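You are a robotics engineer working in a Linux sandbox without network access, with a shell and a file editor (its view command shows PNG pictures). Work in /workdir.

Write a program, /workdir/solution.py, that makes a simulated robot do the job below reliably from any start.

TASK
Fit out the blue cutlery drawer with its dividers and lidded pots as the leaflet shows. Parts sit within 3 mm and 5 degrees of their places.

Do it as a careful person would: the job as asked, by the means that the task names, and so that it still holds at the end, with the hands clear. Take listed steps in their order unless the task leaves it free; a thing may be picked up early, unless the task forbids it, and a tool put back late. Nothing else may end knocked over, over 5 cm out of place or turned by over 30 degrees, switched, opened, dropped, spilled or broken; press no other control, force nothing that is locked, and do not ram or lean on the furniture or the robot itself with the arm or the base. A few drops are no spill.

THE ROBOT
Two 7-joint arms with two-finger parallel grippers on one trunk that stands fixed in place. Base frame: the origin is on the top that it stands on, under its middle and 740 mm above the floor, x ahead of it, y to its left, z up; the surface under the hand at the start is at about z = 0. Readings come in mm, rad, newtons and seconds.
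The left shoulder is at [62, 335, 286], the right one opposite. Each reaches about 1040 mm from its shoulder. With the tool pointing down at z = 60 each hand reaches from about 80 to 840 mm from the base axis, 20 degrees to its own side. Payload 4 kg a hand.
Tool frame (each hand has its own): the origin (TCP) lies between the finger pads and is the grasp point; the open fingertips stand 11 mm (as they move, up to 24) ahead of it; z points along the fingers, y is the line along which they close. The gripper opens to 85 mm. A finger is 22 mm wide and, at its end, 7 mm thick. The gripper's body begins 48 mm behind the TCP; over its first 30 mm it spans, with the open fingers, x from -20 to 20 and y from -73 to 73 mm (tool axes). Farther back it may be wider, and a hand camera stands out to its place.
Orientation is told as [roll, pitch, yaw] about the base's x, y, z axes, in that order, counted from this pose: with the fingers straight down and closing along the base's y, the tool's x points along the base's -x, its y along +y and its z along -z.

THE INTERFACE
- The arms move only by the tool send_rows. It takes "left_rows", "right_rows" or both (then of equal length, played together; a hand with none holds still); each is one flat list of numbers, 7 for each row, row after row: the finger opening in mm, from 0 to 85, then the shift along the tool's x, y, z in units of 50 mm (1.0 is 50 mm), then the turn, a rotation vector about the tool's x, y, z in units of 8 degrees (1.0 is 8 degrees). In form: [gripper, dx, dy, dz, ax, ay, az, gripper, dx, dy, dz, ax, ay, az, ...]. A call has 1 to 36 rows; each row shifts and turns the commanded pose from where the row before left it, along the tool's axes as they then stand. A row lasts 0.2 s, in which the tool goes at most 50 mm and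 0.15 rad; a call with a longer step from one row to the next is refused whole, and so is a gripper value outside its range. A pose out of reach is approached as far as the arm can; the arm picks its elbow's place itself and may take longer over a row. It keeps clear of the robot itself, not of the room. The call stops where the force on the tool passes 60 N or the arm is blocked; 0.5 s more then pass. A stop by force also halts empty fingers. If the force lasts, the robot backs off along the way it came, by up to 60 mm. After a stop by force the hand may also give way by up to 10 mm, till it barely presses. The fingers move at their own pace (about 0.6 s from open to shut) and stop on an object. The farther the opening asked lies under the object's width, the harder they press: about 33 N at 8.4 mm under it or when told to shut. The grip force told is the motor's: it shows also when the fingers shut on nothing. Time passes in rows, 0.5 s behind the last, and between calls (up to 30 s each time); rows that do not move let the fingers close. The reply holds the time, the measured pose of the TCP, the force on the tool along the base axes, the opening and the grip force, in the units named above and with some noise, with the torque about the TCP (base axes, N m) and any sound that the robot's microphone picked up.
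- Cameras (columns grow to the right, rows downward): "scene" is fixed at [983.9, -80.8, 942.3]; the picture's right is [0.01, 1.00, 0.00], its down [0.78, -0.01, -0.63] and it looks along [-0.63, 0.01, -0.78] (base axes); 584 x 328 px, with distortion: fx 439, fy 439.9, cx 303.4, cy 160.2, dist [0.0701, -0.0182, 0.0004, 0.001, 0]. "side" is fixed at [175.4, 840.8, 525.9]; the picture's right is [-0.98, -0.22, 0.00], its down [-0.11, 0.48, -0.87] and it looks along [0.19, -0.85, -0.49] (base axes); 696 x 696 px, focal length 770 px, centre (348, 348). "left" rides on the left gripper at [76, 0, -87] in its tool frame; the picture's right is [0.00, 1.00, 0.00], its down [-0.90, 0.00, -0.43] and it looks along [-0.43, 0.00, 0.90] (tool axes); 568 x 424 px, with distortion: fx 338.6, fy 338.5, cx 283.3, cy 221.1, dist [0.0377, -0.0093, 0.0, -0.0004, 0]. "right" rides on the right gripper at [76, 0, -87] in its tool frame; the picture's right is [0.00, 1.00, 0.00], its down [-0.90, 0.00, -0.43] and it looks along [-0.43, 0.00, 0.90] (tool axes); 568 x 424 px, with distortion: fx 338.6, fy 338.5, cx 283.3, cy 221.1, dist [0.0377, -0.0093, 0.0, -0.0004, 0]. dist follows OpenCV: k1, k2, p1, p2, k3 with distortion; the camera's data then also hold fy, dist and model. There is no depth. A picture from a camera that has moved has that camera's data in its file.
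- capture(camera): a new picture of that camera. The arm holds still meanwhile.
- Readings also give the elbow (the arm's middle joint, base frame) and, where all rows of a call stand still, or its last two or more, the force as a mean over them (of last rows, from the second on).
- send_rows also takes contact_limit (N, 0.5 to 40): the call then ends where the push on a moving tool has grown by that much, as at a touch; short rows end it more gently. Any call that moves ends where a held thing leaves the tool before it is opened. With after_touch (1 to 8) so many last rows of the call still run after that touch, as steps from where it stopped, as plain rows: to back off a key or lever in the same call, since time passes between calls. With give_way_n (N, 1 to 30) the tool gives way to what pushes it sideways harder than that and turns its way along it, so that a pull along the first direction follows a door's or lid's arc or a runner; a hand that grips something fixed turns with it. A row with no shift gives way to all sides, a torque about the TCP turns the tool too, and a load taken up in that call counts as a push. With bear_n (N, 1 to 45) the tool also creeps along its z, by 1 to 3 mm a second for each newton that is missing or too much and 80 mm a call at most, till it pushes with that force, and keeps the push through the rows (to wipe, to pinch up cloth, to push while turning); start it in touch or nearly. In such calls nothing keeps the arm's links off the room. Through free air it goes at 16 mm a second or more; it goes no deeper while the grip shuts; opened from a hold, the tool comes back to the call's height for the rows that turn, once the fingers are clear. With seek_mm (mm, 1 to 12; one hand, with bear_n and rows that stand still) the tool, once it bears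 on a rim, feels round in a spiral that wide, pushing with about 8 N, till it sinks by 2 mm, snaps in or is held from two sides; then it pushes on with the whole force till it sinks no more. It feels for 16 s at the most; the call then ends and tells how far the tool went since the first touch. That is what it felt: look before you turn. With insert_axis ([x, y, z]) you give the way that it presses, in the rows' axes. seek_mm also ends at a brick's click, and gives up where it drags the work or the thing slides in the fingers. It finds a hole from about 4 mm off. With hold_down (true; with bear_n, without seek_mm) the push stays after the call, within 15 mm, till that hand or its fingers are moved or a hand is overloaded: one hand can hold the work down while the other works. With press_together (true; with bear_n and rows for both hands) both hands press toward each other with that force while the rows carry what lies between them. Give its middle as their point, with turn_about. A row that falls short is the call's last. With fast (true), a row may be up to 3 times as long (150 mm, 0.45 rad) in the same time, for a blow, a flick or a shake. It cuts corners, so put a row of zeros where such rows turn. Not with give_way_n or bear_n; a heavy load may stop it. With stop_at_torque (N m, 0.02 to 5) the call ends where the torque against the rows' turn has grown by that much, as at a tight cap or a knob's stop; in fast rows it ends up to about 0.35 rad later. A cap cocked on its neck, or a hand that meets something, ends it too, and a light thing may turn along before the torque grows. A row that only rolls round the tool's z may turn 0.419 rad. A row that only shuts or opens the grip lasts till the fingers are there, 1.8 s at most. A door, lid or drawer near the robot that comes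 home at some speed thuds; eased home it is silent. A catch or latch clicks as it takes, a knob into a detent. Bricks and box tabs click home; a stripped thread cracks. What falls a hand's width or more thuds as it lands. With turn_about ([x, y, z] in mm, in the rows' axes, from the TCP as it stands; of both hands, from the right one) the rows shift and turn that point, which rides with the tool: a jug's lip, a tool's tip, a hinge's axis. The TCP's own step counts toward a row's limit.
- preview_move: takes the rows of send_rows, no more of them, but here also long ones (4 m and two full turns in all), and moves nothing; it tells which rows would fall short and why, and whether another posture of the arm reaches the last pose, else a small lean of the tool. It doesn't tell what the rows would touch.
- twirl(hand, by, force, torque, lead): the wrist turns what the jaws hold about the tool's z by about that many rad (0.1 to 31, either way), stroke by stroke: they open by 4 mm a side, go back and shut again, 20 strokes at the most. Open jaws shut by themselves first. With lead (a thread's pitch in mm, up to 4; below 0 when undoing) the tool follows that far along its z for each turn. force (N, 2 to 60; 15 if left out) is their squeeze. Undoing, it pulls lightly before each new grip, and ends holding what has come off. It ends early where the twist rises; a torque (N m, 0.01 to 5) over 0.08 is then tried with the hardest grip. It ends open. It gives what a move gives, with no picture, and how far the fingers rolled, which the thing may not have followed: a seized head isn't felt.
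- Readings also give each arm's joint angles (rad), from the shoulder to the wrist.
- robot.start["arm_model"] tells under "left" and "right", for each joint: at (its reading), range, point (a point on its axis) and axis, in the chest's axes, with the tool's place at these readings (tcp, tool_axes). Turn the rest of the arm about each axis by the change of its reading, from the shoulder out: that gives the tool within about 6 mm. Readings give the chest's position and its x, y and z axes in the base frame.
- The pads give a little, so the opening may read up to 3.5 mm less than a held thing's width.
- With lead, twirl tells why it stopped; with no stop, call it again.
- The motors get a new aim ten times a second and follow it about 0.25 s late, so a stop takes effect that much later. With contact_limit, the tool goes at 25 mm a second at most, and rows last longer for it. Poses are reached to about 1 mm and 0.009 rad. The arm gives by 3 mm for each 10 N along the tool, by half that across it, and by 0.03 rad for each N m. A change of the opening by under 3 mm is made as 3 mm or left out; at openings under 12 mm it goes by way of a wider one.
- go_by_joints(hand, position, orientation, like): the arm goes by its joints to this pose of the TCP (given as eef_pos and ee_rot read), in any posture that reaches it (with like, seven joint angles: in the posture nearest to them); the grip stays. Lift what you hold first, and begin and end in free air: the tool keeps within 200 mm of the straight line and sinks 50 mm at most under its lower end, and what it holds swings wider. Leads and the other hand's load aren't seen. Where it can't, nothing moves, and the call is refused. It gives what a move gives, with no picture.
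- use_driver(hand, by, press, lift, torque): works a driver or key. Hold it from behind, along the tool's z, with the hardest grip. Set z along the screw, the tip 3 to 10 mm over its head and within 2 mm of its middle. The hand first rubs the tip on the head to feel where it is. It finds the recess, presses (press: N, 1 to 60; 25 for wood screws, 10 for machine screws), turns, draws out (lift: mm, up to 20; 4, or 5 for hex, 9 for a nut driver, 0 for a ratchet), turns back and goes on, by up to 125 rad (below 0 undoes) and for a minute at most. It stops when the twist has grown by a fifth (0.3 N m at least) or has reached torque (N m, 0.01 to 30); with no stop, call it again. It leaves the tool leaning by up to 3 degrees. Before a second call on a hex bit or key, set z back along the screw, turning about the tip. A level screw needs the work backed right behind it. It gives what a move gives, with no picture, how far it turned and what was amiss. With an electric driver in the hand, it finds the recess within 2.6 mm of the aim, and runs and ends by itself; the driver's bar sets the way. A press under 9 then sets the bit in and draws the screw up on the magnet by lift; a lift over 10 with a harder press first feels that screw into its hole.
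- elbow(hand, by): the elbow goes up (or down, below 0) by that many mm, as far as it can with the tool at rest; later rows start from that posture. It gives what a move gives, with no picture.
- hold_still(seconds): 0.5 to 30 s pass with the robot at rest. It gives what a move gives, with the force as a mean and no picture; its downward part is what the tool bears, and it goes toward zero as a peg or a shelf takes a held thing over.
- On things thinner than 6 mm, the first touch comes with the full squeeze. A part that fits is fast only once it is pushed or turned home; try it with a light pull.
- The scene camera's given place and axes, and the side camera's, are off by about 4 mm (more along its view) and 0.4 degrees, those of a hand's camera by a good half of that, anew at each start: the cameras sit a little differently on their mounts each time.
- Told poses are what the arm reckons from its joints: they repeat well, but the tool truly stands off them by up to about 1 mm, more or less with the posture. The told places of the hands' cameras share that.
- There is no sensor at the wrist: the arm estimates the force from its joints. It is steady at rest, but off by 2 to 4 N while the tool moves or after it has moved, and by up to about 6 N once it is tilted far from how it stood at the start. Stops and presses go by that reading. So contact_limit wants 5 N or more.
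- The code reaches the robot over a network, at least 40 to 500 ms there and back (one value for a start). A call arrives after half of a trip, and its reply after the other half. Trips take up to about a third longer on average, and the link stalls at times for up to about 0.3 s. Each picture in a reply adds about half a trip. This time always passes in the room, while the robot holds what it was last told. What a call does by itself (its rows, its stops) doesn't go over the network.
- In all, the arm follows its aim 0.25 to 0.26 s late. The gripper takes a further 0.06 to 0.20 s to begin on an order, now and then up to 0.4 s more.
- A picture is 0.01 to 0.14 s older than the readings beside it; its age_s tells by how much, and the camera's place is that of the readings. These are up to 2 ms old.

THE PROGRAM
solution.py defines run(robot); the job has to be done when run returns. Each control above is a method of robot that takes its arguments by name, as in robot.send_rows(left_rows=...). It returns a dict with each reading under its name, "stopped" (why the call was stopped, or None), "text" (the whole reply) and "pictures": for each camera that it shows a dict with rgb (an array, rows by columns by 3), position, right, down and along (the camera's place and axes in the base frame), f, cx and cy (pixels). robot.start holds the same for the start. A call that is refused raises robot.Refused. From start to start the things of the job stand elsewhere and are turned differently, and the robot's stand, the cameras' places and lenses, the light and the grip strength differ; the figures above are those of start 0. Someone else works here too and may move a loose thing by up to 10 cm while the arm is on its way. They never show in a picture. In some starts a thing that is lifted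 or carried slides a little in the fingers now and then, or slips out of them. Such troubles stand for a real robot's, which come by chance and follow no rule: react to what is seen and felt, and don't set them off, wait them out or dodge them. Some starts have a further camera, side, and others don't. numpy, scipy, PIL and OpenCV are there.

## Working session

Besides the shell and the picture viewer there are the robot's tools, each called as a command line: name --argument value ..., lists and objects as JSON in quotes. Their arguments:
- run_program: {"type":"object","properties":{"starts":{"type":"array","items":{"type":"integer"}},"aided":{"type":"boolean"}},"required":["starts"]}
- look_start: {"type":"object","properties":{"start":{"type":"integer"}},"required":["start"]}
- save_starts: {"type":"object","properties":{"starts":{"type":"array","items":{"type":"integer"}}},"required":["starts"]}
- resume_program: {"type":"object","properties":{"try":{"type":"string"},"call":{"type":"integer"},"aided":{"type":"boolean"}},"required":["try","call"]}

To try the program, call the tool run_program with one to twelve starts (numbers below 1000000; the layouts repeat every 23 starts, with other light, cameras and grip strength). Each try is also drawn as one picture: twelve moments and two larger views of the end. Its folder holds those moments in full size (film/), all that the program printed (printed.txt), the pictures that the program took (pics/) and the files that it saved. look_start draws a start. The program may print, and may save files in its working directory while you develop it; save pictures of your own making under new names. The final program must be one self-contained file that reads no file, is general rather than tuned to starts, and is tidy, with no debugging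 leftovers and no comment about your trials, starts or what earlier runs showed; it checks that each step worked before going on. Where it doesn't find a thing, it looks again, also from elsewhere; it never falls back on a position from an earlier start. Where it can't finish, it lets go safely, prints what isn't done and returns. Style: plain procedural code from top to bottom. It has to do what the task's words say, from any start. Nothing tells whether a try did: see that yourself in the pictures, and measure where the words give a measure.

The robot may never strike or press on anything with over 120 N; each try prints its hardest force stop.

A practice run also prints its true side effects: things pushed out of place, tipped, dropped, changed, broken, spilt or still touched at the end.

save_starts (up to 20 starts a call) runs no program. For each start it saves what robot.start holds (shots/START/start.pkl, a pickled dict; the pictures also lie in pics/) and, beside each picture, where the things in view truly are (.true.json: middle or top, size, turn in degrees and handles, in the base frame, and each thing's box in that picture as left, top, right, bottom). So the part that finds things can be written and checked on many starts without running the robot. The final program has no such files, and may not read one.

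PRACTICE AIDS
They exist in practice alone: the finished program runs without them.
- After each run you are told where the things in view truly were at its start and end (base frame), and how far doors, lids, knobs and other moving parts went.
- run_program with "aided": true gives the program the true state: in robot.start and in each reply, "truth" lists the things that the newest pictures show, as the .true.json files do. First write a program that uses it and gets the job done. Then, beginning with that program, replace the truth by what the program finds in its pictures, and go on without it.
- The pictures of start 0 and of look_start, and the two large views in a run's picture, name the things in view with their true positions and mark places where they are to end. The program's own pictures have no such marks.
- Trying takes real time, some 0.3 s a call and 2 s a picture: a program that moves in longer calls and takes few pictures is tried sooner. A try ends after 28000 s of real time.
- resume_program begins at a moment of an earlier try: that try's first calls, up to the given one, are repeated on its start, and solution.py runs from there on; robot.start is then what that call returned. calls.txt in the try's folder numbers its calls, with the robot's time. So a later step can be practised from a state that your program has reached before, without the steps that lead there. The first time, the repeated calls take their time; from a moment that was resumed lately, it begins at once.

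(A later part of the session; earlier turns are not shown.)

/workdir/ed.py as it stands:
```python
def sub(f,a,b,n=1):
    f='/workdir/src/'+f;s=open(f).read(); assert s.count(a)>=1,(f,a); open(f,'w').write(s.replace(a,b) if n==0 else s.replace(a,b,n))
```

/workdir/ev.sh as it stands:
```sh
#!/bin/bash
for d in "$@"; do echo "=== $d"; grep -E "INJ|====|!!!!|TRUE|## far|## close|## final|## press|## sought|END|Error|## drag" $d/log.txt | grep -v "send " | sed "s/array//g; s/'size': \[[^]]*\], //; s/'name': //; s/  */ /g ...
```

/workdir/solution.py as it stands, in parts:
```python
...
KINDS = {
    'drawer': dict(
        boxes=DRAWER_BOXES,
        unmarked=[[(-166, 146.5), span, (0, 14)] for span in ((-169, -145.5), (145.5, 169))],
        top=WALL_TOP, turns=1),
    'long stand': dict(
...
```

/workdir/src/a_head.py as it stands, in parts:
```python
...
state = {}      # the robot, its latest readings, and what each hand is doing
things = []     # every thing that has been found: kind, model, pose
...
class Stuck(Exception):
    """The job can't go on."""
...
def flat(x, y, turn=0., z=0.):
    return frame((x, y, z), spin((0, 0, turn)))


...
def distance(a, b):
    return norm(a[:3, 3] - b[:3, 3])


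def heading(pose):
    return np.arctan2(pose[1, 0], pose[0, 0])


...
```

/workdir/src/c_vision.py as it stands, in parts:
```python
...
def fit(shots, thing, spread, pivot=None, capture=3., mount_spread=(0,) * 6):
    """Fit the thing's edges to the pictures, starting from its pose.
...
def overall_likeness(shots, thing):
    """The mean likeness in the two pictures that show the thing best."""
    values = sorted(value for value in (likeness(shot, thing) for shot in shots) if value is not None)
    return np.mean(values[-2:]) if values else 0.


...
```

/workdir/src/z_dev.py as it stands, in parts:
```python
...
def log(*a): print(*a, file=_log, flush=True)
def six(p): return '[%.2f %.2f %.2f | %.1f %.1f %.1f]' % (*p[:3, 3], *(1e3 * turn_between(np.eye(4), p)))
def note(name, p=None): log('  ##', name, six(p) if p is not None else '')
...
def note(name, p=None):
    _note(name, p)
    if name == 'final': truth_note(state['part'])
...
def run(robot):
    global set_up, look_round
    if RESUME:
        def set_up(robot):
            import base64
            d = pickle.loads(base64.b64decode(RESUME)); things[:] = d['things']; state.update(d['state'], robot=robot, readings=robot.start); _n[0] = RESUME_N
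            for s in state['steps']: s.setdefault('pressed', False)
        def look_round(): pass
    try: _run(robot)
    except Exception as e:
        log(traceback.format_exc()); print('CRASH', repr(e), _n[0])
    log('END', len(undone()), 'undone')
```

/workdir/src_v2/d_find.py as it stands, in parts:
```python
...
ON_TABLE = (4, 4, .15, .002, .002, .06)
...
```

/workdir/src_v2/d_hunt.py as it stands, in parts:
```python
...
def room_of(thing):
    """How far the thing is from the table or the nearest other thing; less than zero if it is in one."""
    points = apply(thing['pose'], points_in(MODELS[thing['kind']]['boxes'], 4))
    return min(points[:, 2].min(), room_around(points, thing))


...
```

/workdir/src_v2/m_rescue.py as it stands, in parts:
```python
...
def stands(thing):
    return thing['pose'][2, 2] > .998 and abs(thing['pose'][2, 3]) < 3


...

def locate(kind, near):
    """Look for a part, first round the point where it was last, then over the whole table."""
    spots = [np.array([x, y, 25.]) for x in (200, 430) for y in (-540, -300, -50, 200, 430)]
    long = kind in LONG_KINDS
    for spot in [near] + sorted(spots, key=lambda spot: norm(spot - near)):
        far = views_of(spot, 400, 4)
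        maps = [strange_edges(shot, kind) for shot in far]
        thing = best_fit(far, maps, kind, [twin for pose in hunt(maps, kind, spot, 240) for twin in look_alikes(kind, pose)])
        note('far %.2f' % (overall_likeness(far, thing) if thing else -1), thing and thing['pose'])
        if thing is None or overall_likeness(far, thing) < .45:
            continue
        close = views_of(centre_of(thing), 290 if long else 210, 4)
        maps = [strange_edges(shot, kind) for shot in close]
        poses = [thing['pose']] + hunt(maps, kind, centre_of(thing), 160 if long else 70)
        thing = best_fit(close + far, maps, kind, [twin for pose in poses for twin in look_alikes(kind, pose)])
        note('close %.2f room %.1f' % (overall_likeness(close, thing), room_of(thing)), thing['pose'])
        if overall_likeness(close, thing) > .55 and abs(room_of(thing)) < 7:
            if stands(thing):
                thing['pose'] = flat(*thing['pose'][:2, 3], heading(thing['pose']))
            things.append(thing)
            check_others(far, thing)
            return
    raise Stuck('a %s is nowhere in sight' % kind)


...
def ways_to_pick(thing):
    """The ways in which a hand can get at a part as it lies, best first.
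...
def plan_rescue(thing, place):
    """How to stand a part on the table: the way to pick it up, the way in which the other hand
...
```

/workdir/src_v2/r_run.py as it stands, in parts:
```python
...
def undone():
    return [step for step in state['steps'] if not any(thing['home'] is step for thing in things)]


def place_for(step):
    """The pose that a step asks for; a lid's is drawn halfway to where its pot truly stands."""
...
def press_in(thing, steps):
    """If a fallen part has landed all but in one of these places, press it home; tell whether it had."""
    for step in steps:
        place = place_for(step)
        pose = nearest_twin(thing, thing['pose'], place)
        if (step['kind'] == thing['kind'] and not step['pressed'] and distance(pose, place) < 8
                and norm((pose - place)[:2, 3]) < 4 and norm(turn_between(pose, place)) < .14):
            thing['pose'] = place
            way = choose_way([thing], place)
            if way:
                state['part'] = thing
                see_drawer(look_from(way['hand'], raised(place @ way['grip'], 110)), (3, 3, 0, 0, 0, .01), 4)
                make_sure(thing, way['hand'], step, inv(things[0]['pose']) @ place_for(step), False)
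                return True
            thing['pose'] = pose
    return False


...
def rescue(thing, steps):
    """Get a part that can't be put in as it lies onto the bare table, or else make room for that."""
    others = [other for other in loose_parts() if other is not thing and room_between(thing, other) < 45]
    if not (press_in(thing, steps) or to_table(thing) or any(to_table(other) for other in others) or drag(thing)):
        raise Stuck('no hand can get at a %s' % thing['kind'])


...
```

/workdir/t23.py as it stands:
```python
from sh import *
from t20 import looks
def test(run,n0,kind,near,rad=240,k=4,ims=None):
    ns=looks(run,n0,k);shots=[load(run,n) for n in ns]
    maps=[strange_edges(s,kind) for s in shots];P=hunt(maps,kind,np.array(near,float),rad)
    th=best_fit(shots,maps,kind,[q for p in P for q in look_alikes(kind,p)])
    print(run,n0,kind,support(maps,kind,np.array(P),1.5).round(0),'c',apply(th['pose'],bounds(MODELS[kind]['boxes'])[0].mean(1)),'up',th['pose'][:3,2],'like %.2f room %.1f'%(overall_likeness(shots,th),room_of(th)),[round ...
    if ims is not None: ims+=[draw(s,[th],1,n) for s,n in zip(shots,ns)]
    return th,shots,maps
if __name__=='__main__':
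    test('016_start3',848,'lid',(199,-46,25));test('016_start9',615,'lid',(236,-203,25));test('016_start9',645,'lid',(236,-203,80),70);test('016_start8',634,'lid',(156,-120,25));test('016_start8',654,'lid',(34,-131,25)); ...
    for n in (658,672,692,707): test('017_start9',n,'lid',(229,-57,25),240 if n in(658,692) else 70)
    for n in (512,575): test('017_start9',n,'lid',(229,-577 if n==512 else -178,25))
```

```bash
cd /workdir; cat > /tmp/e.py <<'E'
from ed import sub
sub('m_rescue.py',"""        note('close %.2f room %.1f' % (overall_likeness(close, thing), room_of(thing)), thing['pose'])
        if overall_likeness(close, thing) > .55 and abs(room_of(thing)) < 7:
            if stands(thing):
                thing['pose'] = flat(*thing['pose'][:2, 3], heading(thing['pose']))
            things.append(thing)
""","""        note('close %.2f room %.1f' % (overall_likeness(close, thing), room_of(thing)), thing['pose'])
        if overall_likeness(close, thing) > .4 and overall_likeness(close + far, thing) > .55 and -4.5 < room_of(thing) < 7:
            thing = levelled(thing, close)
            things.append(thing)
""")
sub('m_rescue.py','''def locate(kind, near):''','''def levelled(thing, shots):
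    """The part as standing on the table, if the pictures bear that out as well as the pose it has."""
    if thing['pose'][2, 2] > .985 and abs(thing['pose'][2, 3]) < 4:
        level = dict(thing, pose=flat(*thing['pose'][:2, 3], heading(thing['pose'])))
        level['pose'] = fit(shots, level, ON_TABLE)[0]
        if overall_likeness(shots, level) > overall_likeness(shots, thing) - .06:
            return level
    return thing


def locate(kind, near):''')
sub('r_run.py',"""        raise Stuck('no hand can get at a %s' % thing['kind'])
""","""        state['part'] = thing
        state['failed'].append(thing['pose'])
        again = sum(distance(thing['pose'], pose) < 15 for pose in state['failed']) > 2
        raise (Stuck if again else Trouble)('no hand can get at a %s' % thing['kind'])
""")
E
PYTHONPATH=. python /tmp/e.py; cat > t27.py <<'E'
from t23 import *
def show(r): return r and [w and (w['hand'], w['grip'][:3, 3], w['grip'][:3, 2], w['grip'][:3, 1], 'w %.0f o %.0f c %.1f tw %.1f' % (w['width'], w['opening'], w['cost'],w.get('twist',0))) for w in r[:2]], r and r[2] is not None and six(r[2]), r and six(r[3])
for a in (('017_start9',672,'lid',(229,-57,25),70),('016_start8',654,'lid',(34,-131,25)),('016_start3',848,'lid',(199,-46,25))):
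    th,_,_=test(*a);things.append(th)
    for s in state['steps']: s.setdefault('pressed',False)
    t0=time.time();W=ways_to_pick(th);print(len(W));print(show(plan_rescue(th,place_for(undone()[0]))),time.time()-t0)
E
python t27.py; python t9.py
```

```text
017_start9 672 lid [58. 47. 34. 24.] c [228.6  -57.62  35.26] up [-0.68  0.68 -0.27] like 0.48 room 0.3 [0.22, 0.71, 0.25, 0.22]
42
([('right', array([-0.  , 42.79,  5.  ]), array([ 0., -1.,  0.]), array([-0., -0., -1.]), 'w 10 o 22 c 14.6 tw 0.0'), ('left', array([  0.  , -10.  ,  36.26]), array([ 0.,  0., -1.]), array([-1., -0., -0.]), 'w 16 o 38 c 6.3 tw 0.0')], '[370.00 -3.00 253.82 | -0.0 1202.2 2902.5]', '[340.52 125.10 0.00 | 0.0 0.0 1569.6]') 5.242602348327637
016_start8 654 lid [251.] c [  32.64 -131.04   15.17] up [-0.49  0.33 -0.81] like 0.86 room -0.1 [0.78, 0.68, 0.75, 0.95]
21
([('left', array([-1.95,  0.  , -2.29]), array([0.26, 0.  , 0.97]), array([0., 1., 0.]), 'w 57 o 77 c 29.1 tw 0.0'), ('right', array([ 0.  , -0.  , 36.26]), array([ 0.,  0., -1.]), array([1., 0., 0.]), 'w 16 o 38 c 4.6 tw 0.0')], '[370.00 16.72 276.81 | 1112.2 1112.2 -1268.3]', '[349.19 -224.48 0.00 | 0.0 0.0 -1568.3]') 14.9982430934906
016_start3 848 lid [160.] c [187.31 -33.32  83.57] up [-0.14  0.    0.99] like 0.88 room -0.5 [0.96, 0.76, 0.72, 0.81]
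42
([('left', array([ 0.  ,  0.  , 36.26]), array([-0., -0., -1.]), array([0., 1., 0.]), 'w 16 o 36 c 7.9 tw 0.0'), None], False, '[319.76 224.73 0.00 | 0.0 0.0 3141.6]') 1.7932603359222412
0 []crL0/5/8 loL0/11/8 loL0/11/8 loL0/11/16 shR0/8/6 shL15/21/7 poR0/5/30 poR0/7/30 liR0/3/14 liR0/4/14 1.0s
1 []crL0/5/8 loL0/11/8 loL0/11/8 loL0/11/16 shR0/8/6 shL15/21/7 poR0/5/22 poR0/5/30 liR0/4/14 liR0/5/14 1.0s
2 []crL0/5/8 loL0/11/8 loL0/11/8 loL0/11/16 shR5/13/4 shL15/21/7 poR0/4/30 poR0/5/30 liR0/5/14 liL20/23/13 1.3s
3 []crL0/5/8 loL0/11/8 loL0/12/8 loL0/13/16 shL0/13/6 shL15/20/7 poR0/4/30 poR12/18/30 liR0/5/14 liR28/32/14 0.9s
4 []crL0/5/8 loL0/11/8 loL0/11/8 loL0/11/16 shR0/8/6 shL15/21/7 poR4/10/30 poR20/24/30 liR0/4/14 liR0/5/14 1.0s
5 []crL0/5/8 loL0/11/8 loL0/11/8 loL0/11/16 shR0/8/6 shL15/21/7 poR0/7/30 poR24/28/30 liR0/5/14 liL16/23/14 1.0s
6 []crL0/5/8 loL0/11/8 loL0/11/8 loL0/12/16 shR0/8/6 shL0/12/6 poR0/4/14 poR0/5/30 liR0/5/14 liR4/8/14 1.1s
7 []crL0/5/8 loL0/11/8 loL0/12/8 loL0/13/16 shL0/13/6 shL15/20/7 poR0/5/30 poR8/14/30 liR0/4/14 liR0/5/14 0.9s
8 []crL0/5/8 loL0/11/8 loL0/12/8 loL0/13/16 shL0/13/6 shL15/20/7 poR0/4/30 poR0/4/30 liR0/6/14 liR28/31/14 0.9s
9 []crL0/5/8 loL0/11/8 loL0/11/8 loL0/11/16 shR0/8/6 shR10/19/6 poR0/4/30 poR12/17/30 liR0/5/14 liR4/9/14 1.1s
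10 []crL0/5/8 loL0/11/8 loL0/11/8 loL0/11/16 shR0/8/6 shL15/21/7 poR0/4/28 poR0/6/30 liR0/6/14 liL16/24/14 0.9s
11 []crL0/5/8 loL0/11/8 loL0/11/8 loL0/11/16 shR0/8/6 shR10/19/6 poR0/5/30 poR4/13/30 liR0/4/14 liR28/30/14 1.1s
12 []crL0/5/8 loL0/11/8 loL0/12/8 loL0/13/16 shL0/13/6 shL15/20/7 poR0/3/30 poR12/17/30 liR0/5/14 liR0/12/14 0.9s
13 []crL0/5/8 loL0/11/8 loL0/12/8 loL0/13/16 shL0/13/6 shL15/20/7 poR0/5/30 poR28/32/26 liR0/6/14 liR28/32/14 0.8s
14 []crL0/5/8 loL0/11/8 loL0/11/8 loL0/11/16 shR0/8/6 shL15/21/7 poR0/5/30 poL8/13/30 liR0/5/14 liR4/9/14 1.0s
15 []crL0/5/8 loL0/11/8 loL0/12/8 loL0/13/16 shL0/13/6 shL15/20/7 poR0/3/25 poR0/7/30 liR0/6/14 liR4/8/14 0.9s
16 []crL0/5/8 loL0/11/8 loL0/11/8 loL0/11/16 shL15/22/7 shR10/17/4 poR0/4/30 poR0/5/30 liR0/4/14 liR0/6/14 1.8s
17 []crL0/5/8 loL0/11/8 loL0/11/8 loL0/11/16 shR0/8/6 shL15/21/7 poR0/4/30 poR0/11/30 liR0/5/14 liL16/22/14 1.0s
18 []crL0/5/8 loL0/11/8 loL0/11/8 loL0/11/16 shR0/8/6 shL15/21/7 poR0/5/30 poR0/9/30 liR0/4/14 liR16/19/14 0.9s
19 []crL0/5/8 loL0/11/8 loL0/11/8 loL0/12/16 shL0/13/6 shR0/22/8 poR0/4/30 poR0/5/30 liR0/6/14 liL8/10/14 1.8s
20 []crL0/5/8 loL0/11/8 loL0/11/8 loL0/11/16 shL15/22/7 shR0/23/7 poR0/4/30 poR0/4/30 liR0/5/14 liR20/25/14 1.9s
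21 []crL0/5/8 loL0/11/8 loL0/12/8 loL0/13/16 shL0/13/6 shL15/35/5 poR0/6/30 poL16/18/30 liR0/4/14 liR0/4/14 1.2s
22 []crL0/5/8 loL0/11/8 loL0/11/8 loL0/12/16 shR0/8/6 shL0/12/6 poR0/5/30 poL8/10/30 liR0/4/14 liR12/17/14 1.3s
```

```bash
cd /workdir; cat > build.sh <<'E'
#!/bin/bash
# build.sh final | build.sh [drops-dict] [run call]...
cd /workdir; cat src/[a-y]_*.py > solution.py
if [ "$1" != final ]; then cat src/z_dev.py >> solution.py
  D="$1"; [ -z "$D" ] && D='{}'; [ "$D" = all ] && D="dict.fromkeys(KINDS, .6)"
  echo "DROPS = $D" >> solution.py; shift
  echo "RESUMES = {}" >> solution.py
  while [ -n "$1" ]; do
    clock=$(grep -E "^$2 [0-9]" runs/$1/log.txt | tail -1 | cut -d' ' -f2); [ -z "$clock" ] && clock=$(grep -E "^$(($2-1)) [0-9]" runs/$1/log.txt | tail -1 | cut -d' ' -f2)
    echo "RESUMES[$clock] = ('$(base64 -w0 runs/$1/w$(printf %03d $2).pkl)', $2)" >> solution.py; echo $1 $2 $clock; shift 2
  done
fi
python -m py_compile solution.py
E
cat > /tmp/e.py <<'E'
from ed import sub
sub('z_dev.py',"""    if RESUME:
""","""    if RESUMES and robot.start['clock'] > 5:
        RESUME, RESUME_N = RESUMES[min(RESUMES, key=lambda c: abs(c - robot.start['clock']))]
""")
E
PYTHONPATH=. python /tmp/e.py; W=220 ./ev.sh runs/015_start5 | tail -32; ls runs/015_start5/w*.pkl runs/016_start8/w6*.pkl runs/016_start3/w8*.pkl | tr '\n' ' '; for r in 015_start5 015_start7 016_start3 016_start8 015_start8; do grep -A1 "## final" runs/$r/log.txt | grep TRUE | grep short | cut -c1-200; done
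```

```text
 ## TRUE {'cross divider', 'centre': [264.0, 33.0, 49.0], 'yaw': -73.0, 'tilt': 94, 'foot_top_z': [9.0, 89.0]} mine [263.69 33.07 48.66] x [-0.29 0.92 0.25] up [-0.96 -0.28 -0.1 ]
==== plan 5.6s cross divider call 129 [('left', ([ 0. , -16.36, 22.5 ]), ([0., 1., 0.]), ([0., 0., 1.]), 'w 45 o 65 c 8.3'), ('right', ([-47.19, 0. , 44.07]), ([ 0.26, 0. , -0.97]), ([0., 1., 0.]), 'w 9 o 31 c 8.2')] [35
==== take cross divider [285.20 39.26 50.87 | -899.9 -1578.4 1179.1] left tool [263.33 28.69 64.42] z [ 0.02 0.27 -0.96] width 45 call 129
==== take cross divider [373.16 -274.23 -0.22 | 5.7 0.1 -3137.7] right tool [ 373.02 -274.24 39.06] z [ 0. 0. -1.] width 9 call 174
 ## final [-0.05 0.36 0.00 | 0.0 0.0 -0.0]
==== take long divider [360.18 260.18 0.00 | -5.9 -0.2 1.8] left tool [360.17 260.41 39.28] z [ 0. -0.01 -1. ] width 9 call 210
 ## final [-0.05 0.51 0.00 | 0.0 0.0 -0.0]
==== take long divider [360.29 305.36 -0.11 | 2.6 0.5 1.4] left tool [360.31 305.26 39.17] z [-0. 0. -1.] width 9 call 246
 ## final [-0.05 0.01 0.00 | 0.0 0.0 -0.0]
==== take long divider [360.05 350.49 -0.50 | 1.8 0.6 1.9] left tool [360.07 350.42 38.78] z [-0. 0. -1.] width 9 call 281
 ## final [-0.02 0.01 0.00 | 0.0 0.0 0.0]
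==== take short divider [320.38 -350.12 0.10 | -0.7 -0.0 1563.3] right tool [ 320.36 -350.1 43.38] z [ 0. -0. -1.] width 9 call 320
#### INJECTED DROP short divider [368.8 -44. 139.4]
!!!! TROUBLE the hand was stopped on its way call 343
==== locate short divider [368.8 -45. 25. ] call 345
 ## far 0.96 [366.56 -37.57 44.77 | -660.2 492.7 1205.7]
 ## close 0.94 room -0.1 [366.53 -37.47 44.56 | -658.2 492.6 1203.5]
 ## TRUE {'short divider', 'centre': [367.0, -22.0, 61.0], 'yaw': 67.0, 'tilt': 44, 'foot_top_z': [22.0, 99.0]} mine [366.64 -21.8 60.71] x [ 0.29 0.69 -0.67] up [0.01 0.7 0.72]
==== plan 2.7s short divider call 378 [('right', ([-5.77, 0. , 44.02]), ([ 0.26, 0. , -0.97]), ([-0., -1., -0.]), 'w 9 o 29 c 11.8'), None] False [369.30 174.50 0.00 | 0.0 0.0 1051.2]
==== take short divider [366.53 -37.47 44.56 | -658.2 492.6 1203.5] right tool [365.06 -10.77 80. ] z [ 0.07 -0.5 -0.87] width 9 call 378
==== take short divider [369.81 176.65 -0.00 | -0.0 0.0 1055.7] right tool [369.81 176.65 43.28] z [-0. -0. -1.] width 9 call 406
 ## sought [-1.35 -0.20 0.22 | 2.0 -1.8 -17.1]
 ## final [-0.05 0.41 0.00 | 0.0 0.0 -0.0]
==== take short divider [270.18 -350.26 -0.00 | 0.8 1.5 1567.0] left tool [ 270.27 -345.77 45.3 ] z [-0. -0.26 -0.97] width 9 call 440
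#### INJECTED DROP short divider [ 344. -131.7 141.9]
!!!! TROUBLE the hand was stopped on its way call 462
==== locate short divider [ 344. -131.5 25. ] call 464
 ## far 0.93 [389.83 -176.50 12.80 | -1562.5 -146.4 122.4]
 ## close 0.94 room -0.6 [381.76 -132.41 13.15 | -161.6 2133.2 -2106.5]
 ## TRUE {'short divider', 'centre': [386.0, -154.0, 14.0], 'yaw': -170.0, 'tilt': 90, 'foot_top_z': [9.0, 18.0]} mine [ 385.67 -154.57 12.91] x [-0.98 -0.17 -0.02] up [ 0.17 -0.98 -0.01]
==== plan 24.3s short divider call 498 None None None
END 5 undone
runs/015_start5/w073.pkl runs/015_start5/w100.pkl runs/015_start5/w129.pkl runs/015_start5/w169.pkl runs/015_start5/w204.pkl runs/015_start5/w241.pkl runs/015_start5/w276.pkl runs/015_start5/w314.pkl runs/015_start5/w345.pkl runs/015_start5/w378.pkl runs/015_start5/w401.pkl runs/015_start5/w434.pkl runs/015_start5/w464.pkl runs/015_start5/w498.pkl runs/016_start3/w820.pkl runs/016_start3/w848.pkl runs/016_start8/w607.pkl runs/016_start8/w634.pkl runs/016_start8/w654.pkl runs/016_start8/w681.pkl   ## TRUE {'name': 'short divider', 'centre': [335.0, 103.0, 32.0], 'size': [64.0, 9.0, 45.0], 'yaw': -90.0, 'tilt': 0, 'foot_top_z': [9.0, 54.0]} mine [334.3  103.61  30.5 ] x [0. 1. 0.] up [0. 0. 1.
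  ## TRUE {'name': 'short divider', 'centre': [335.0, 35.0, 32.0], 'size': [64.0, 9.0, 45.0], 'yaw': -90.0, 'tilt': 0, 'foot_top_z': [9.0, 54.0]} mine [334.59  34.6   30.5 ] x [-0.  1.  0.] up [0. 0. 
  ## TRUE {'name': 'short divider', 'centre': [335.0, 102.0, 32.0], 'size': [64.0, 9.0, 45.0], 'yaw': -90.0, 'tilt': 0, 'foot_top_z': [9.0, 54.0]} mine [335.48 103.91  30.5 ] x [0. 1. 0.] up [0. 0. 1.
  ## TRUE {'name': 'short divider', 'centre': [334.0, 34.0, 32.0], 'size': [64.0, 9.0, 45.0], 'yaw': -90.0, 'tilt': 0, 'foot_top_z': [9.0, 54.0]} mine [334.4   34.29  30.5 ] x [0. 1. 0.] up [0. 0. 1.]
```

```bash
cd /workdir; ./build.sh "{}" 017_start9 658 016_start8 634 016_start3 848 015_start5 464; head -3 runs/017_start9/calls.txt; grep -E "^ *(657|658|659)" runs/017_start9/calls.txt | cut -c1-100
```

```text
017_start9 658 1134.1
016_start8 634 1133.7
016_start3 848 1495.7
015_start5 464 917.6
1 8.5 s go_by_joints
2 19.4 s go_by_joints
3 20.2 s send_rows
657 1132.5 s send_rows
658 1134.1 s send_rows
659 1135.6 s send_rows
```

resume_program --try "runs/017_start9" --call 658 --aided true

```text
start 9: the program ran to its end; ended at 1315 s after 107 calls; force stops 0; side effects: none; picture: runs/018_start9/film.png
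truly, at the start (base frame, mm): cross divider middle [360.0, 345.0, 23.0], turned 0.0 degrees; long divider middle [360.0, 300.0, 23.0], turned 180.0 degrees; long divider middle [360.0, 255.0, 23.0], turned 180.0 degrees; long divider middle [360.0, 210.0, 23.0], turned 180.0 degrees; short divider middle [270.0, -400.0, 23.0], turned -90.0 degrees; beech pot middle [467.0, -381.0, 32.0], turned 7.0 degrees; walnut lid middle [227.0, -578.0, 13.0], turned 19.0 degrees; short divider middle [320.0, -400.0, 23.0], turned -90.0 degrees; beech pot middle [189.0, -469.0, 32.0], turned -99.0 degrees; walnut lid middle [459.0, -618.0, 13.0], turned -58.0 degrees; cutlery drawer middle [366.0, -100.0, 40.0], turned 90.0 degrees; leaflet middle [699.0, -150.0, 133.0], turned -90.0 degrees
truly, at the end (base frame, mm): cross divider middle [271.0, -100.0, 32.0], turned -90.0 degrees; long divider middle [341.0, -100.0, 32.0], turned 180.0 degrees; long divider middle [340.0, -31.0, 32.0], turned 180.0 degrees; long divider middle [340.0, -169.0, 32.0], turned 180.0 degrees; short divider middle [386.0, -66.0, 32.0], turned 91.0 degrees; beech pot middle [236.0, -134.0, 41.0], turned 90.0 degrees; walnut lid middle [235.0, -204.0, 80.0], turned 90.0 degrees; short divider middle [386.0, 4.0, 32.0], turned 90.0 degrees; beech pot middle [236.0, -204.0, 41.0], turned 90.0 degrees; walnut lid middle [236.0, -134.0, 80.0], turned 0.0 degrees; electric cross screwdriver middle [78.0, 869.0, 159.0], turned 0.0 degrees
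The drawer is fitted out.
```

resume_program --try "runs/015_start5" --call 464 --aided true

```text
start 5: the program ran to its end; ended at 1502 s after 301 calls; force stops 0; side effects: none; picture: runs/019_start5/film.png
truly, at the start (base frame, mm): cross divider middle [360.0, 395.0, 23.0], turned 0.0 degrees; long divider middle [360.0, 350.0, 23.0], turned -180.0 degrees; long divider middle [360.0, 305.0, 23.0], turned -180.0 degrees; long divider middle [360.0, 260.0, 23.0], turned -180.0 degrees; short divider middle [270.0, -350.0, 23.0], turned -90.0 degrees; beech pot middle [136.0, -432.0, 32.0], turned 11.0 degrees; walnut lid middle [481.0, -472.0, 13.0], turned 25.0 degrees; short divider middle [320.0, -350.0, 23.0], turned -90.0 degrees; beech pot middle [493.0, -606.0, 32.0], turned 34.0 degrees; walnut lid middle [169.0, -313.0, 13.0], turned -15.0 degrees; cutlery drawer middle [366.0, -50.0, 40.0], turned 90.0 degrees; leaflet middle [688.0, -126.0, 133.0], turned -86.0 degrees
truly, at the end (base frame, mm): cross divider middle [270.0, -50.0, 32.0], turned 90.0 degrees; long divider middle [340.0, 19.0, 32.0], turned 180.0 degrees; long divider middle [340.0, -50.0, 32.0], turned 180.0 degrees; long divider middle [340.0, -119.0, 32.0], turned 180.0 degrees; short divider middle [385.0, -15.0, 32.0], turned -90.0 degrees; beech pot middle [236.0, -154.0, 41.0], turned 180.0 degrees; walnut lid middle [237.0, -83.0, 80.0], turned 90.0 degrees; short divider middle [385.0, 54.0, 32.0], turned 90.0 degrees; beech pot middle [236.0, -83.0, 41.0], turned 180.0 degrees; walnut lid middle [237.0, -154.0, 80.0], turned -90.0 degrees; cross screwdriver middle [161.0, 920.0, 101.0], turned 0.0 degrees
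Beginning anew, as the lid is not where it was
The drawer is fitted out.
```

```bash
cd /workdir; W=230 ./ev.sh runs/018_start9 runs/019_start5
```

```text
=== runs/018_start9
==== locate lid [256.9 -80.9 25. ] call 658
 ## far 0.97 [220.19 -332.55 -4.36 | 4.6 -13.4 952.5]
 ## close 0.89 room -0.6 [219.25 -327.97 0.00 | -9.0 -19.7 -2184.4]
 ## TRUE {'walnut lid', 'centre': [219.0, -328.0, 13.0], 'yaw': 54.0, 'tilt': 0, 'foot_top_z': [0.0, 26.0]} mine [ 219.21 -327.91 12.93] x [-0.58 -0.82 0. ] up [0. 0. 1.]
==== take lid [459.82 -617.62 -0.03 | -0.5 -0.1 551.6] right tool [ 459.81 -617.61 36.73] z [ 0. -0. -1.] width 16 call 697
 ## final [0.59 -0.53 0.00 | 0.0 0.0 -2.6]
 ## TRUE {'walnut lid', 'centre': [236.0, -134.0, 80.0], 'yaw': 0.0, 'tilt': 0, 'foot_top_z': [67.0, 93.0]} mine [ 235.68 -133.5 80. ] x [0. 1. 0.] up [0. 0. 1.]
==== take lid [219.21 -327.93 -0.07 | -0.8 -1.5 -2186.3] left tool [ 221.28 -324.95 38.44] z [-0.12 -0.17 -0.98] width 16 call 734
 ## final [0.69 -0.29 0.00 | 0.0 0.0 2.3]
 ## TRUE {'walnut lid', 'centre': [235.0, -204.0, 80.0], 'yaw': 90.0, 'tilt': 0, 'foot_top_z': [67.0, 93.0]} mine [ 234.95 -204.6 80. ] x [ 0. -1. 0.] up [0. 0. 1.]
END 0 undone
=== runs/019_start5
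==== locate short divider [ 344. -131.5 25. ] call 464
 ## far 0.95 [381.83 -132.13 13.75 | -157.6 2141.6 -2096.9]
 ## close 0.94 room -0.4 [381.72 -132.30 12.60 | -164.0 2105.1 -2142.1]
 ## TRUE {'short divider', 'centre': [386.0, -154.0, 14.0], 'yaw': -170.0, 'tilt': 90, 'foot_top_z': [9.0, 18.0]} mine [ 385.56 -154.47 13.02] x [-0.99 -0.17 -0.02] up [ 0.17 -0.99 0.02]
==== plan 5.1s short divider call 498 [('left', ([ 0. , -15.52, 22.5 ]), ([0., 1., 0.]), ([1., 0., 0.]), 'w 64 o 85 c 17.6'), ('right', ([ 0. , 0. , 41.28]), ([-0., -0., -1.]), ([0., 1., 0.]), 'w 9 o 31 c 2.1')] [370.00 17.06 251.
==== take short divider [381.72 -132.30 12.60 | -164.0 2105.1 -2142.1] left tool [ 385.26 -154.22 28.54] z [ 0.02 -0.02 -1. ] width 64 call 498
==== take short divider [405.40 -275.30 -0.05 | 0.4 0.0 -3138.6] right tool [ 405.39 -275.3 43.23] z [ 0. 0. -1.] width 9 call 544
 ## final [-0.00 -0.06 0.00 | 0.0 0.0 -0.0]
 ## TRUE {'short divider', 'centre': [385.0, -15.0, 32.0], 'yaw': -90.0, 'tilt': 0, 'foot_top_z': [9.0, 54.0]} mine [385.13 -16.66 30.5 ] x [-0. -1. 0.] up [0. 0. 1.]
==== take pot [494.02 -605.40 -0.15 | -0.4 0.8 589.1] right tool [ 494.07 -605.36 71.52] z [-0. -0. -1.] width 57 call 577
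 ## final [0.04 -0.92 0.00 | 0.0 0.0 4.3]
 ## TRUE {'beech pot', 'centre': [236.0, -84.0, 41.0], 'yaw': -180.0, 'tilt': 0, 'foot_top_z': [9.0, 73.0]} mine [235.94 -83.59 40. ] x [-1. -0. 0.] up [0. 0. 1.]
==== take pot [136.62 -431.90 0.07 | -1.2 1.2 189.2] right tool [ 137.67 -436.87 74.52] z [-0.08 0.4 -0.91] width 57 call 616
 ## final [-0.33 -0.82 0.00 | 0.0 0.0 0.9]
 ## TRUE {'beech pot', 'centre': [236.0, -152.0, 41.0], 'yaw': 180.0, 'tilt': 0, 'foot_top_z': [9.0, 73.0]} mine [ 235.94 -153. 40. ] x [-1. 0. 0.] up [0. 0. 1.]
==== take lid [480.69 -472.47 -0.25 | 0.2 -0.2 439.2] right tool [ 480.69 -472.48 36.51] z [ 0. 0. -1.] width 16 call 649
!!!! TROUBLE the lid is not where it was call 660
==== locate lid [ 480.89 -473.17 25. ] call 660
 ## far 0.92 [531.15 -411.45 -0.61 | 41.8 -15.9 -1177.5]
 ## close 0.84 room -1.1 [530.97 -411.34 -0.52 | 2.9 -20.7 1963.1]
 ## TRUE {'walnut lid', 'centre': [531.0, -411.0, 13.0], 'yaw': 22.0, 'tilt': 0, 'foot_top_z': [0.0, 26.0]} mine [ 530.92 -411.48 12.76] x [-0.38 0.92 0. ] up [ 0. -0. 1.]
==== take lid [530.92 -411.47 -0.24 | 1.4 -0.7 1962.6] right tool [ 530.94 -411.51 36.53] z [-0. 0. -1.] width 16 call 698
 ## final [-1.13 -1.13 0.00 | 0.0 0.0 -3.7]
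 ## TRUE {'walnut lid', 'centre': [237.0, -83.0, 80.0], 'yaw': 90.0, 'tilt': 0, 'foot_top_z': [67.0, 93.0]} mine [236.61 -83.09 80. ] x [-1. 0. 0.] up [0. 0. 1.]
==== take lid [168.97 -313.34 -0.25 | -0.8 -0.3 1320.6] left tool [ 173.04 -310.9 38.61] z [-0.24 -0.14 -0.96] width 16 call 736
 ## final [1.08 -1.09 0.00 | 0.0 0.0 1.7]
 ## TRUE {'walnut lid', 'centre': [237.0, -154.0, 80.0], 'yaw': -90.0, 'tilt': 0, 'foot_top_z': [67.0, 93.0]} mine [ 237.08 -153.23 80. ] x [ 1. -0. 0.] up [0. 0. 1.]
END 0 undone
```

resume_program --try "runs/016_start8" --call 634 --aided true

```text
start 8: the program ran to its end; ended at 1992 s after 344 calls; force stops 0; side effects: none; picture: runs/020_start8/film.png
truly, at the start (base frame, mm): cross divider middle [310.0, 445.0, 23.0], turned 0.0 degrees; long divider middle [310.0, 400.0, 23.0], turned 180.0 degrees; long divider middle [310.0, 355.0, 23.0], turned 180.0 degrees; long divider middle [310.0, 310.0, 23.0], turned 180.0 degrees; short divider middle [220.0, -300.0, 23.0], turned -90.0 degrees; beech pot middle [400.0, -277.0, 32.0], turned 135.0 degrees; walnut lid middle [411.0, -557.0, 13.0], turned -4.0 degrees; short divider middle [270.0, -300.0, 23.0], turned -90.0 degrees; beech pot middle [387.0, -396.0, 32.0], turned -90.0 degrees; walnut lid middle [-7.0, -240.0, 13.0], turned 78.0 degrees; leaflet middle [623.0, -117.0, 133.0], turned -94.0 degrees; cutlery drawer middle [316.0, 0.0, 40.0], turned 90.0 degrees
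truly, at the end (base frame, mm): cross divider middle [220.0, 0.0, 32.0], turned -90.0 degrees; long divider middle [290.0, -69.0, 32.0], turned 180.0 degrees; long divider middle [289.0, 69.0, 32.0], turned 180.0 degrees; long divider middle [289.0, -1.0, 32.0], turned 180.0 degrees; short divider middle [334.0, 34.0, 32.0], turned -90.0 degrees; beech pot middle [185.0, -34.0, 41.0], turned 90.0 degrees; walnut lid middle [185.0, -33.0, 80.0], turned 90.0 degrees; short divider middle [335.0, 103.0, 32.0], turned -90.0 degrees; beech pot middle [183.0, -103.0, 41.0], turned 90.0 degrees
Beginning anew, as the lid is not where it was
Stopping, as a lid is nowhere in sight
Not done: the lid at x = -104, y = -104 in the drawer
```

resume_program --try "runs/016_start3" --call 848 --aided true

```text
start 3: the program ran to its end; ended at 4382 s after 1388 calls; force stops 0; side effects: none; picture: runs/021_start3/film.png
truly, at the start (base frame, mm): cross divider middle [310.0, 445.0, 23.0], turned 0.0 degrees; long divider middle [310.0, 400.0, 23.0], turned -180.0 degrees; long divider middle [310.0, 355.0, 23.0], turned -180.0 degrees; long divider middle [310.0, 310.0, 23.0], turned -180.0 degrees; short divider middle [220.0, -300.0, 23.0], turned -90.0 degrees; beech pot middle [217.0, -433.0, 32.0], turned 98.0 degrees; walnut lid middle [25.0, -229.0, 13.0], turned 37.0 degrees; short divider middle [270.0, -300.0, 23.0], turned -90.0 degrees; beech pot middle [327.0, -403.0, 32.0], turned -128.0 degrees; walnut lid middle [450.0, -234.0, 13.0], turned -56.0 degrees; cutlery drawer middle [316.0, 0.0, 40.0], turned 90.0 degrees; leaflet middle [631.0, -59.0, 133.0], turned -94.0 degrees
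truly, at the end (base frame, mm): cross divider middle [220.0, 1.0, 32.0], turned -90.0 degrees; long divider middle [290.0, -69.0, 32.0], turned 180.0 degrees; long divider middle [290.0, 1.0, 32.0], turned 180.0 degrees; long divider middle [290.0, 70.0, 32.0], turned 180.0 degrees; short divider middle [335.0, 36.0, 32.0], turned -90.0 degrees; beech pot middle [185.0, -104.0, 41.0], turned 180.0 degrees; walnut lid middle [25.0, -229.0, 13.0], turned 37.0 degrees; short divider middle [335.0, 104.0, 32.0], turned -90.0 degrees; beech pot middle [198.0, -34.0, 79.0], turned 0.0 degrees; walnut lid middle [309.0, -549.0, 13.0], turned -153.0 degrees
Beginning anew, as the lid is not where it was
Beginning anew, as the lid is not where it was
Beginning anew, as the lid is not where it was
Beginning anew, as the lid is not where it was
Beginning anew, as the lid is not where it was
Beginning anew, as the lid is not where it was
Beginning anew, as the lid is not where it was
Beginning anew, as the lid is not where it was
Beginning anew, as the lid is not where it was
Beginning anew, as the lid is not where it was
Beginning anew, as the lid is not where it was
Beginning anew, as the lid is not where it was
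Beginning anew, as the lid is not where it was
Beginning anew, as the lid is not where it was
Beginning anew, as the lid is not where it was
Beginning anew, as the lid is not where it was
Beginning anew, as the lid is not where it was
Beginning anew, as the lid is not where it was
Beginning anew, as the lid is not where it was
Beginning anew, as the lid is not where it was
Beginning anew, as the lid is not where it was
Beginning anew, as the lid is not where it was
Beginning anew, as the lid is not where it was
Beginning anew, as the lid is not where it was
Beginning anew, as the lid is not where it was
Beginning anew, as the lid is not where it was
Beginning anew, as the lid is not where it was
Beginning anew, as the lid is not where it was
Beginning anew, as the lid is not where it was
Beginning anew, as the lid is not where it was
Stopping, as too many steps had to be begun anew
Not done: the lid at x = -104, y = -34 in the drawer
Not done: the lid at x = -104, y = -104 in the drawer
```

```bash
cd /workdir; W=230 ./ev.sh runs/020_start8;  W=230 ./ev.sh runs/021_start3 | head -30; W=230 ./ev.sh runs/016_start3 | tail -22; W=230 ./ev.sh runs/016_start8 | tail -12
```

```text
=== runs/020_start8
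==== locate lid [ 156.6 -120.8 25. ] call 634
 ## far 0.88 [39.04 -134.51 23.75 | -730.1 -2418.0 -247.6]
 ## close 0.82 room -2.3 [38.98 -134.75 23.46 | 1273.7 -2398.6 -786.8]
 ## TRUE {'walnut lid', 'centre': [33.0, -131.0, 15.0], 'yaw': 146.0, 'tilt': 144, 'foot_top_z': [-12.0, 43.0]} mine [ 32.39 -130.57 13.06] x [-0.56 -0.83 0.02] up [-0.51 0.32 -0.8 ]
==== plan 9.2s lid call 667 [('left', ([ 0. , 6.81, -8.22]), ([0. , 0.26, 0.97]), ([-1., -0., -0.]), 'w 57 o 77 c 30.7'), ('right', ([ 0. , 0. , 36.26]), ([-0., -0., -1.]), ([0., 1., 0.]), 'w 16 o 38 c 4.6')] [370.00 14.35 281.55 
==== take lid [38.98 -134.75 23.46 | 1273.7 -2398.6 -786.8] left tool [ 38.65 -134.31 34.12] z [-0.66 0.43 -0.62] width 57 call 667
!!!! TROUBLE the lid is not where it was call 695
!!!! TROUBLE a pose is out of reach call 696
==== locate lid [369.7 22.1 25. ] call 699
 ## far 0.94 [186.01 -32.21 67.97 | 59.5 -2.4 -3135.3]
 ## close 0.63 room -6.7 [185.63 -32.89 65.39 | 127.2 5.2 -3134.0]
 ## far 0.94 [185.61 -33.25 67.64 | -29.6 28.3 1579.6]
 ## close 0.99 room -6.5 [185.13 -32.95 66.70 | 44.1 -20.6 -3132.8]
 ## far 0.86 [185.92 -34.03 71.36 | -107.3 -92.8 -1561.0]
 ## close 0.54 room -6.5 [184.46 -34.78 69.36 | -128.8 119.6 11.5]
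 ## far 0.44 [367.97 -10.06 3.63 | 613.1 -563.8 1447.6]
 ## far 0.85 [184.46 -31.43 69.78 | -5.9 55.5 -1585.1]
 ## close 0.96 room -6.4 [185.05 -32.79 67.24 | 3.9 -22.0 -1569.4]
 ## far 0.00 [631.46 -142.90 128.19 | -846.1 863.9 1058.0]
 ## far 0.57 [186.85 -51.61 85.44 | 2240.9 -2013.2 107.8]
 ## close 0.69 room -6.6 [185.55 -32.66 66.68 | -146.0 59.0 1586.9]
 ## far 0.41 [478.10 648.11 4.58 | -930.9 -950.6 -1375.1]
 ## far 0.36 [38.79 636.23 23.74 | -1107.2 -1109.8 -1280.2]
 ## far 0.56 [595.90 -643.99 81.22 | 1572.8 1327.5 2258.3]
 ## close 0.00 room 30.0 [595.63 -643.82 82.17 | 1637.0 1290.4 2288.4]
 ## far -1.00 
END 1 undone
=== runs/021_start3
==== locate lid [199.3 -46.4 25. ] call 848
 ## far 0.76 [184.05 -4.93 88.82 | 2152.3 3.9 -5.5]
 ## close 0.62 room 0.4 [183.74 -4.78 89.20 | 2154.1 -2.5 8.9]
 ## TRUE {'walnut lid', 'centre': [25.0, -229.0, 13.0], 'yaw': 37.0, 'tilt': 0, 'foot_top_z': [0.0, 26.0]} mine [183.81 -15.63 82.04] x [1. 0. 0.01] up [ 0.01 -0.83 -0.55]
==== plan 2.5s lid call 883 [('left', ([ 0. , 21.13, 9.69]), ([ 0. , -0.97, 0.26]), ([-1., -0., -0.]), 'w 57 o 77 c 12.3'), ('right', ([ 0. , 0. , 36.26]), ([-0., -0., -1.]), ([0., 1., 0.]), 'w 16 o 38 c 4.6')] [370.00 11.80 257.6
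==== take lid [183.74 -4.78 89.20 | 2154.1 -2.5 8.9] left tool [183.68 -24.51 101.51] z [ 0.01 0.32 -0.95] width 57 call 883
!!!! TROUBLE the lid is not where it was call 889
==== locate lid [184.42 -8.41 25. ] call 889
 ## far 0.69 [184.44 -54.39 94.01 | -16.7 2932.7 1036.0]
 ## close 0.51 room 1.3 [183.38 -54.59 94.44 | -11.5 -2942.0 -1048.3]
 ## TRUE {'walnut lid', 'centre': [25.0, -229.0, 13.0], 'yaw': 37.0, 'tilt': 0, 'foot_top_z': [0.0, 26.0]} mine [183.18 -46.37 84.37] x [-1. 0. 0.02] up [-0.01 0.63 -0.77]
==== plan 1.0s lid call 924 [('left', ([ 0. , 3.5 , -8.08]), ([ 0. , -0.26, 0.97]), ([1., 0., 0.]), 'w 57 o 77 c 13.2'), ('right', ([ 0. , 0. , 36.26]), ([-0., -0., -1.]), ([0., 1., 0.]), 'w 16 o 38 c 4.6')] [370.00 13.74 276.42 |
==== take lid [183.38 -54.59 94.44 | -11.5 -2942.0 -1048.3] left tool [183.54 -56.98 102.91] z [-0.02 0.41 -0.91] width 57 call 924
!!!! TROUBLE the lid is not where it was call 946
==== locate lid [185.1 -55.2 25. ] call 952
 ## far 0.78 [184.28 -3.59 88.31 | 1659.5 -1653.7 827.8]
 ## close 0.60 room -0.4 [184.27 -4.85 88.71 | 1623.4 1627.5 -899.5]
 ## TRUE {'walnut lid', 'centre': [25.0, -229.0, 13.0], 'yaw': 37.0, 'tilt': 0, 'foot_top_z': [0.0, 26.0]} mine [184.06 -15.75 81.62] x [-0.01 0.55 -0.84] up [-0.02 -0.84 -0.55]
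==== plan 1.0s lid call 987 [('left', ([-21.13, 0. , 9.69]), ([0.97, 0. , 0.26]), ([-0., -1., -0.]), 'w 57 o 77 c 12.3'), ('right', ([ 0. , -0. , 36.26]), ([ 0., 0., -1.]), ([1., 0., 0.]), 'w 16 o 38 c 4.6')] [370.00 11.80 257.63 
==== take lid [184.27 -4.85 88.71 | 1623.4 1627.5 -899.5] left tool [184.35 -24.5 101.14] z [-0.01 0.31 -0.95] width 57 call 987
!!!! TROUBLE the lid is not where it was call 993
==== locate lid [184.85 -8.46 25. ] call 993
 ## far 0.69 [184.08 -54.78 93.07 | -2503.8 -34.9 -109.8]
 ## close 0.60 room -1.0 [184.28 -2.29 85.26 | 2179.8 22.1 -32.4]
 ## TRUE {'walnut lid', 'centre': [25.0, -229.0, 13.0], 'yaw': 37.0, 'tilt': 0, 'foot_top_z': [0.0, 26.0]} mine [184.08 -12.96 77.83] x [ 1. 0. -0.03] up [-0.02 -0.82 -0.57]
==== plan 1.0s lid call 1028 [('left', ([ 0. , 18.55, 0.03]), ([ 0. , -0.97, 0.26]), ([-1., -0., -0.]), 'w 57 o 77 c 12.7'), ('right', ([ 0. , 0. , 36.26]), ([-0., -0., -1.]), ([0., 1., 0.]), 'w 16 o 38 c 4.6')] [370.00 8.75 261.6
==== take lid [184.28 -2.29 85.26 | 2179.8 22.1 -32.4] left tool [184.8 -12.93 100.45] z [-0.03 0.34 -0.94] width 57 call 1028
!!!! TROUBLE the lid is not where it was call 1034
==== locate lid [182.54 -6.52 25. ] call 1034
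!!!! TROUBLE the hand was stopped on its way call 846
==== locate lid [199.3 -46.4 25. ] call 848
 ## far 0.45 [295.02 -47.80 55.68 | 1286.2 -300.9 396.6]
 ## close 0.37 room -4.0 [301.14 16.37 2.43 | -61.7 359.8 3100.2]
 ## far 0.55 [259.67 -49.25 70.57 | 1030.4 -1025.9 1310.0]
 ## close 0.55 room -4.5 [214.95 -102.16 36.86 | -62.6 1478.8 -36.1]
 ## far 0.57 [541.91 -194.41 48.56 | -1414.3 1510.7 -1035.3]
 ## close 0.49 room 15.4 [542.03 -194.31 45.91 | -1405.6 1508.9 -1063.7]
 ## far 0.51 [262.57 19.45 40.29 | 1007.7 986.6 -1282.2]
 ## close 0.38 room -3.7 [254.94 -87.14 32.06 | 16.6 -143.9 3132.0]
 ## far 0.00 [252.16 -122.02 0.10 | -16.7 -521.2 -3097.1]
 ## far 0.54 [301.56 16.85 36.83 | 1250.0 -8.7 -32.7]
 ## close 0.39 room 2.1 [294.12 -44.64 60.34 | 1017.2 -971.2 1294.5]
 ## far 0.56 [546.56 -193.73 45.88 | 2701.4 -77.4 1559.4]
 ## close 0.41 room 17.3 [547.07 -193.59 47.06 | 2714.1 -76.3 1504.9]
 ## far 0.50 [182.85 630.89 21.13 | -937.4 -947.3 -1368.5]
 ## close 0.36 room -3.2 [230.59 636.46 25.91 | -25.1 2203.9 2216.6]
 ## far 0.38 [124.59 -640.26 20.94 | 1321.8 -1233.9 1099.8]
 ## far 0.52 [435.35 629.59 24.03 | -51.9 1817.4 2488.5]
 ## close 0.40 room -2.0 [374.34 652.49 26.65 | 61.1 -2008.5 2375.5]
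 ## far 0.41 [547.34 -777.32 29.18 | -1699.4 -624.9 -1579.9]
END 2 undone
 ## far 0.64 [540.66 -250.44 45.75 | 47.6 2147.8 -83.3]
 ## close 0.50 room 16.3 [540.51 -250.94 46.69 | 57.4 2161.4 -85.8]
 ## far 0.44 [125.05 -640.75 23.33 | 1678.4 3.0 8.1]
 ## far 0.47 [601.35 14.29 24.75 | 878.5 2729.1 -511.1]
 ## close 0.46 room 10.4 [546.71 -59.47 46.46 | 1792.5 1249.8 1083.8]
 ## far 0.58 [537.78 -282.99 44.40 | 1608.4 1493.2 686.7]
 ## close 0.41 room 13.0 [537.67 -283.14 45.32 | 1638.9 1486.9 704.4]
 ## far 0.51 [191.71 629.38 24.81 | -966.6 -972.6 -1350.4]
 ## close 0.30 room -3.3 [228.27 636.33 25.57 | -15.8 2209.6 2219.2]
 ## far 0.49 [457.52 630.51 22.92 | -1233.2 12.8 -12.5]
 ## close 0.39 room -3.6 [346.61 653.00 23.62 | 1078.6 -1085.0 1280.2]
END 1 undone
```

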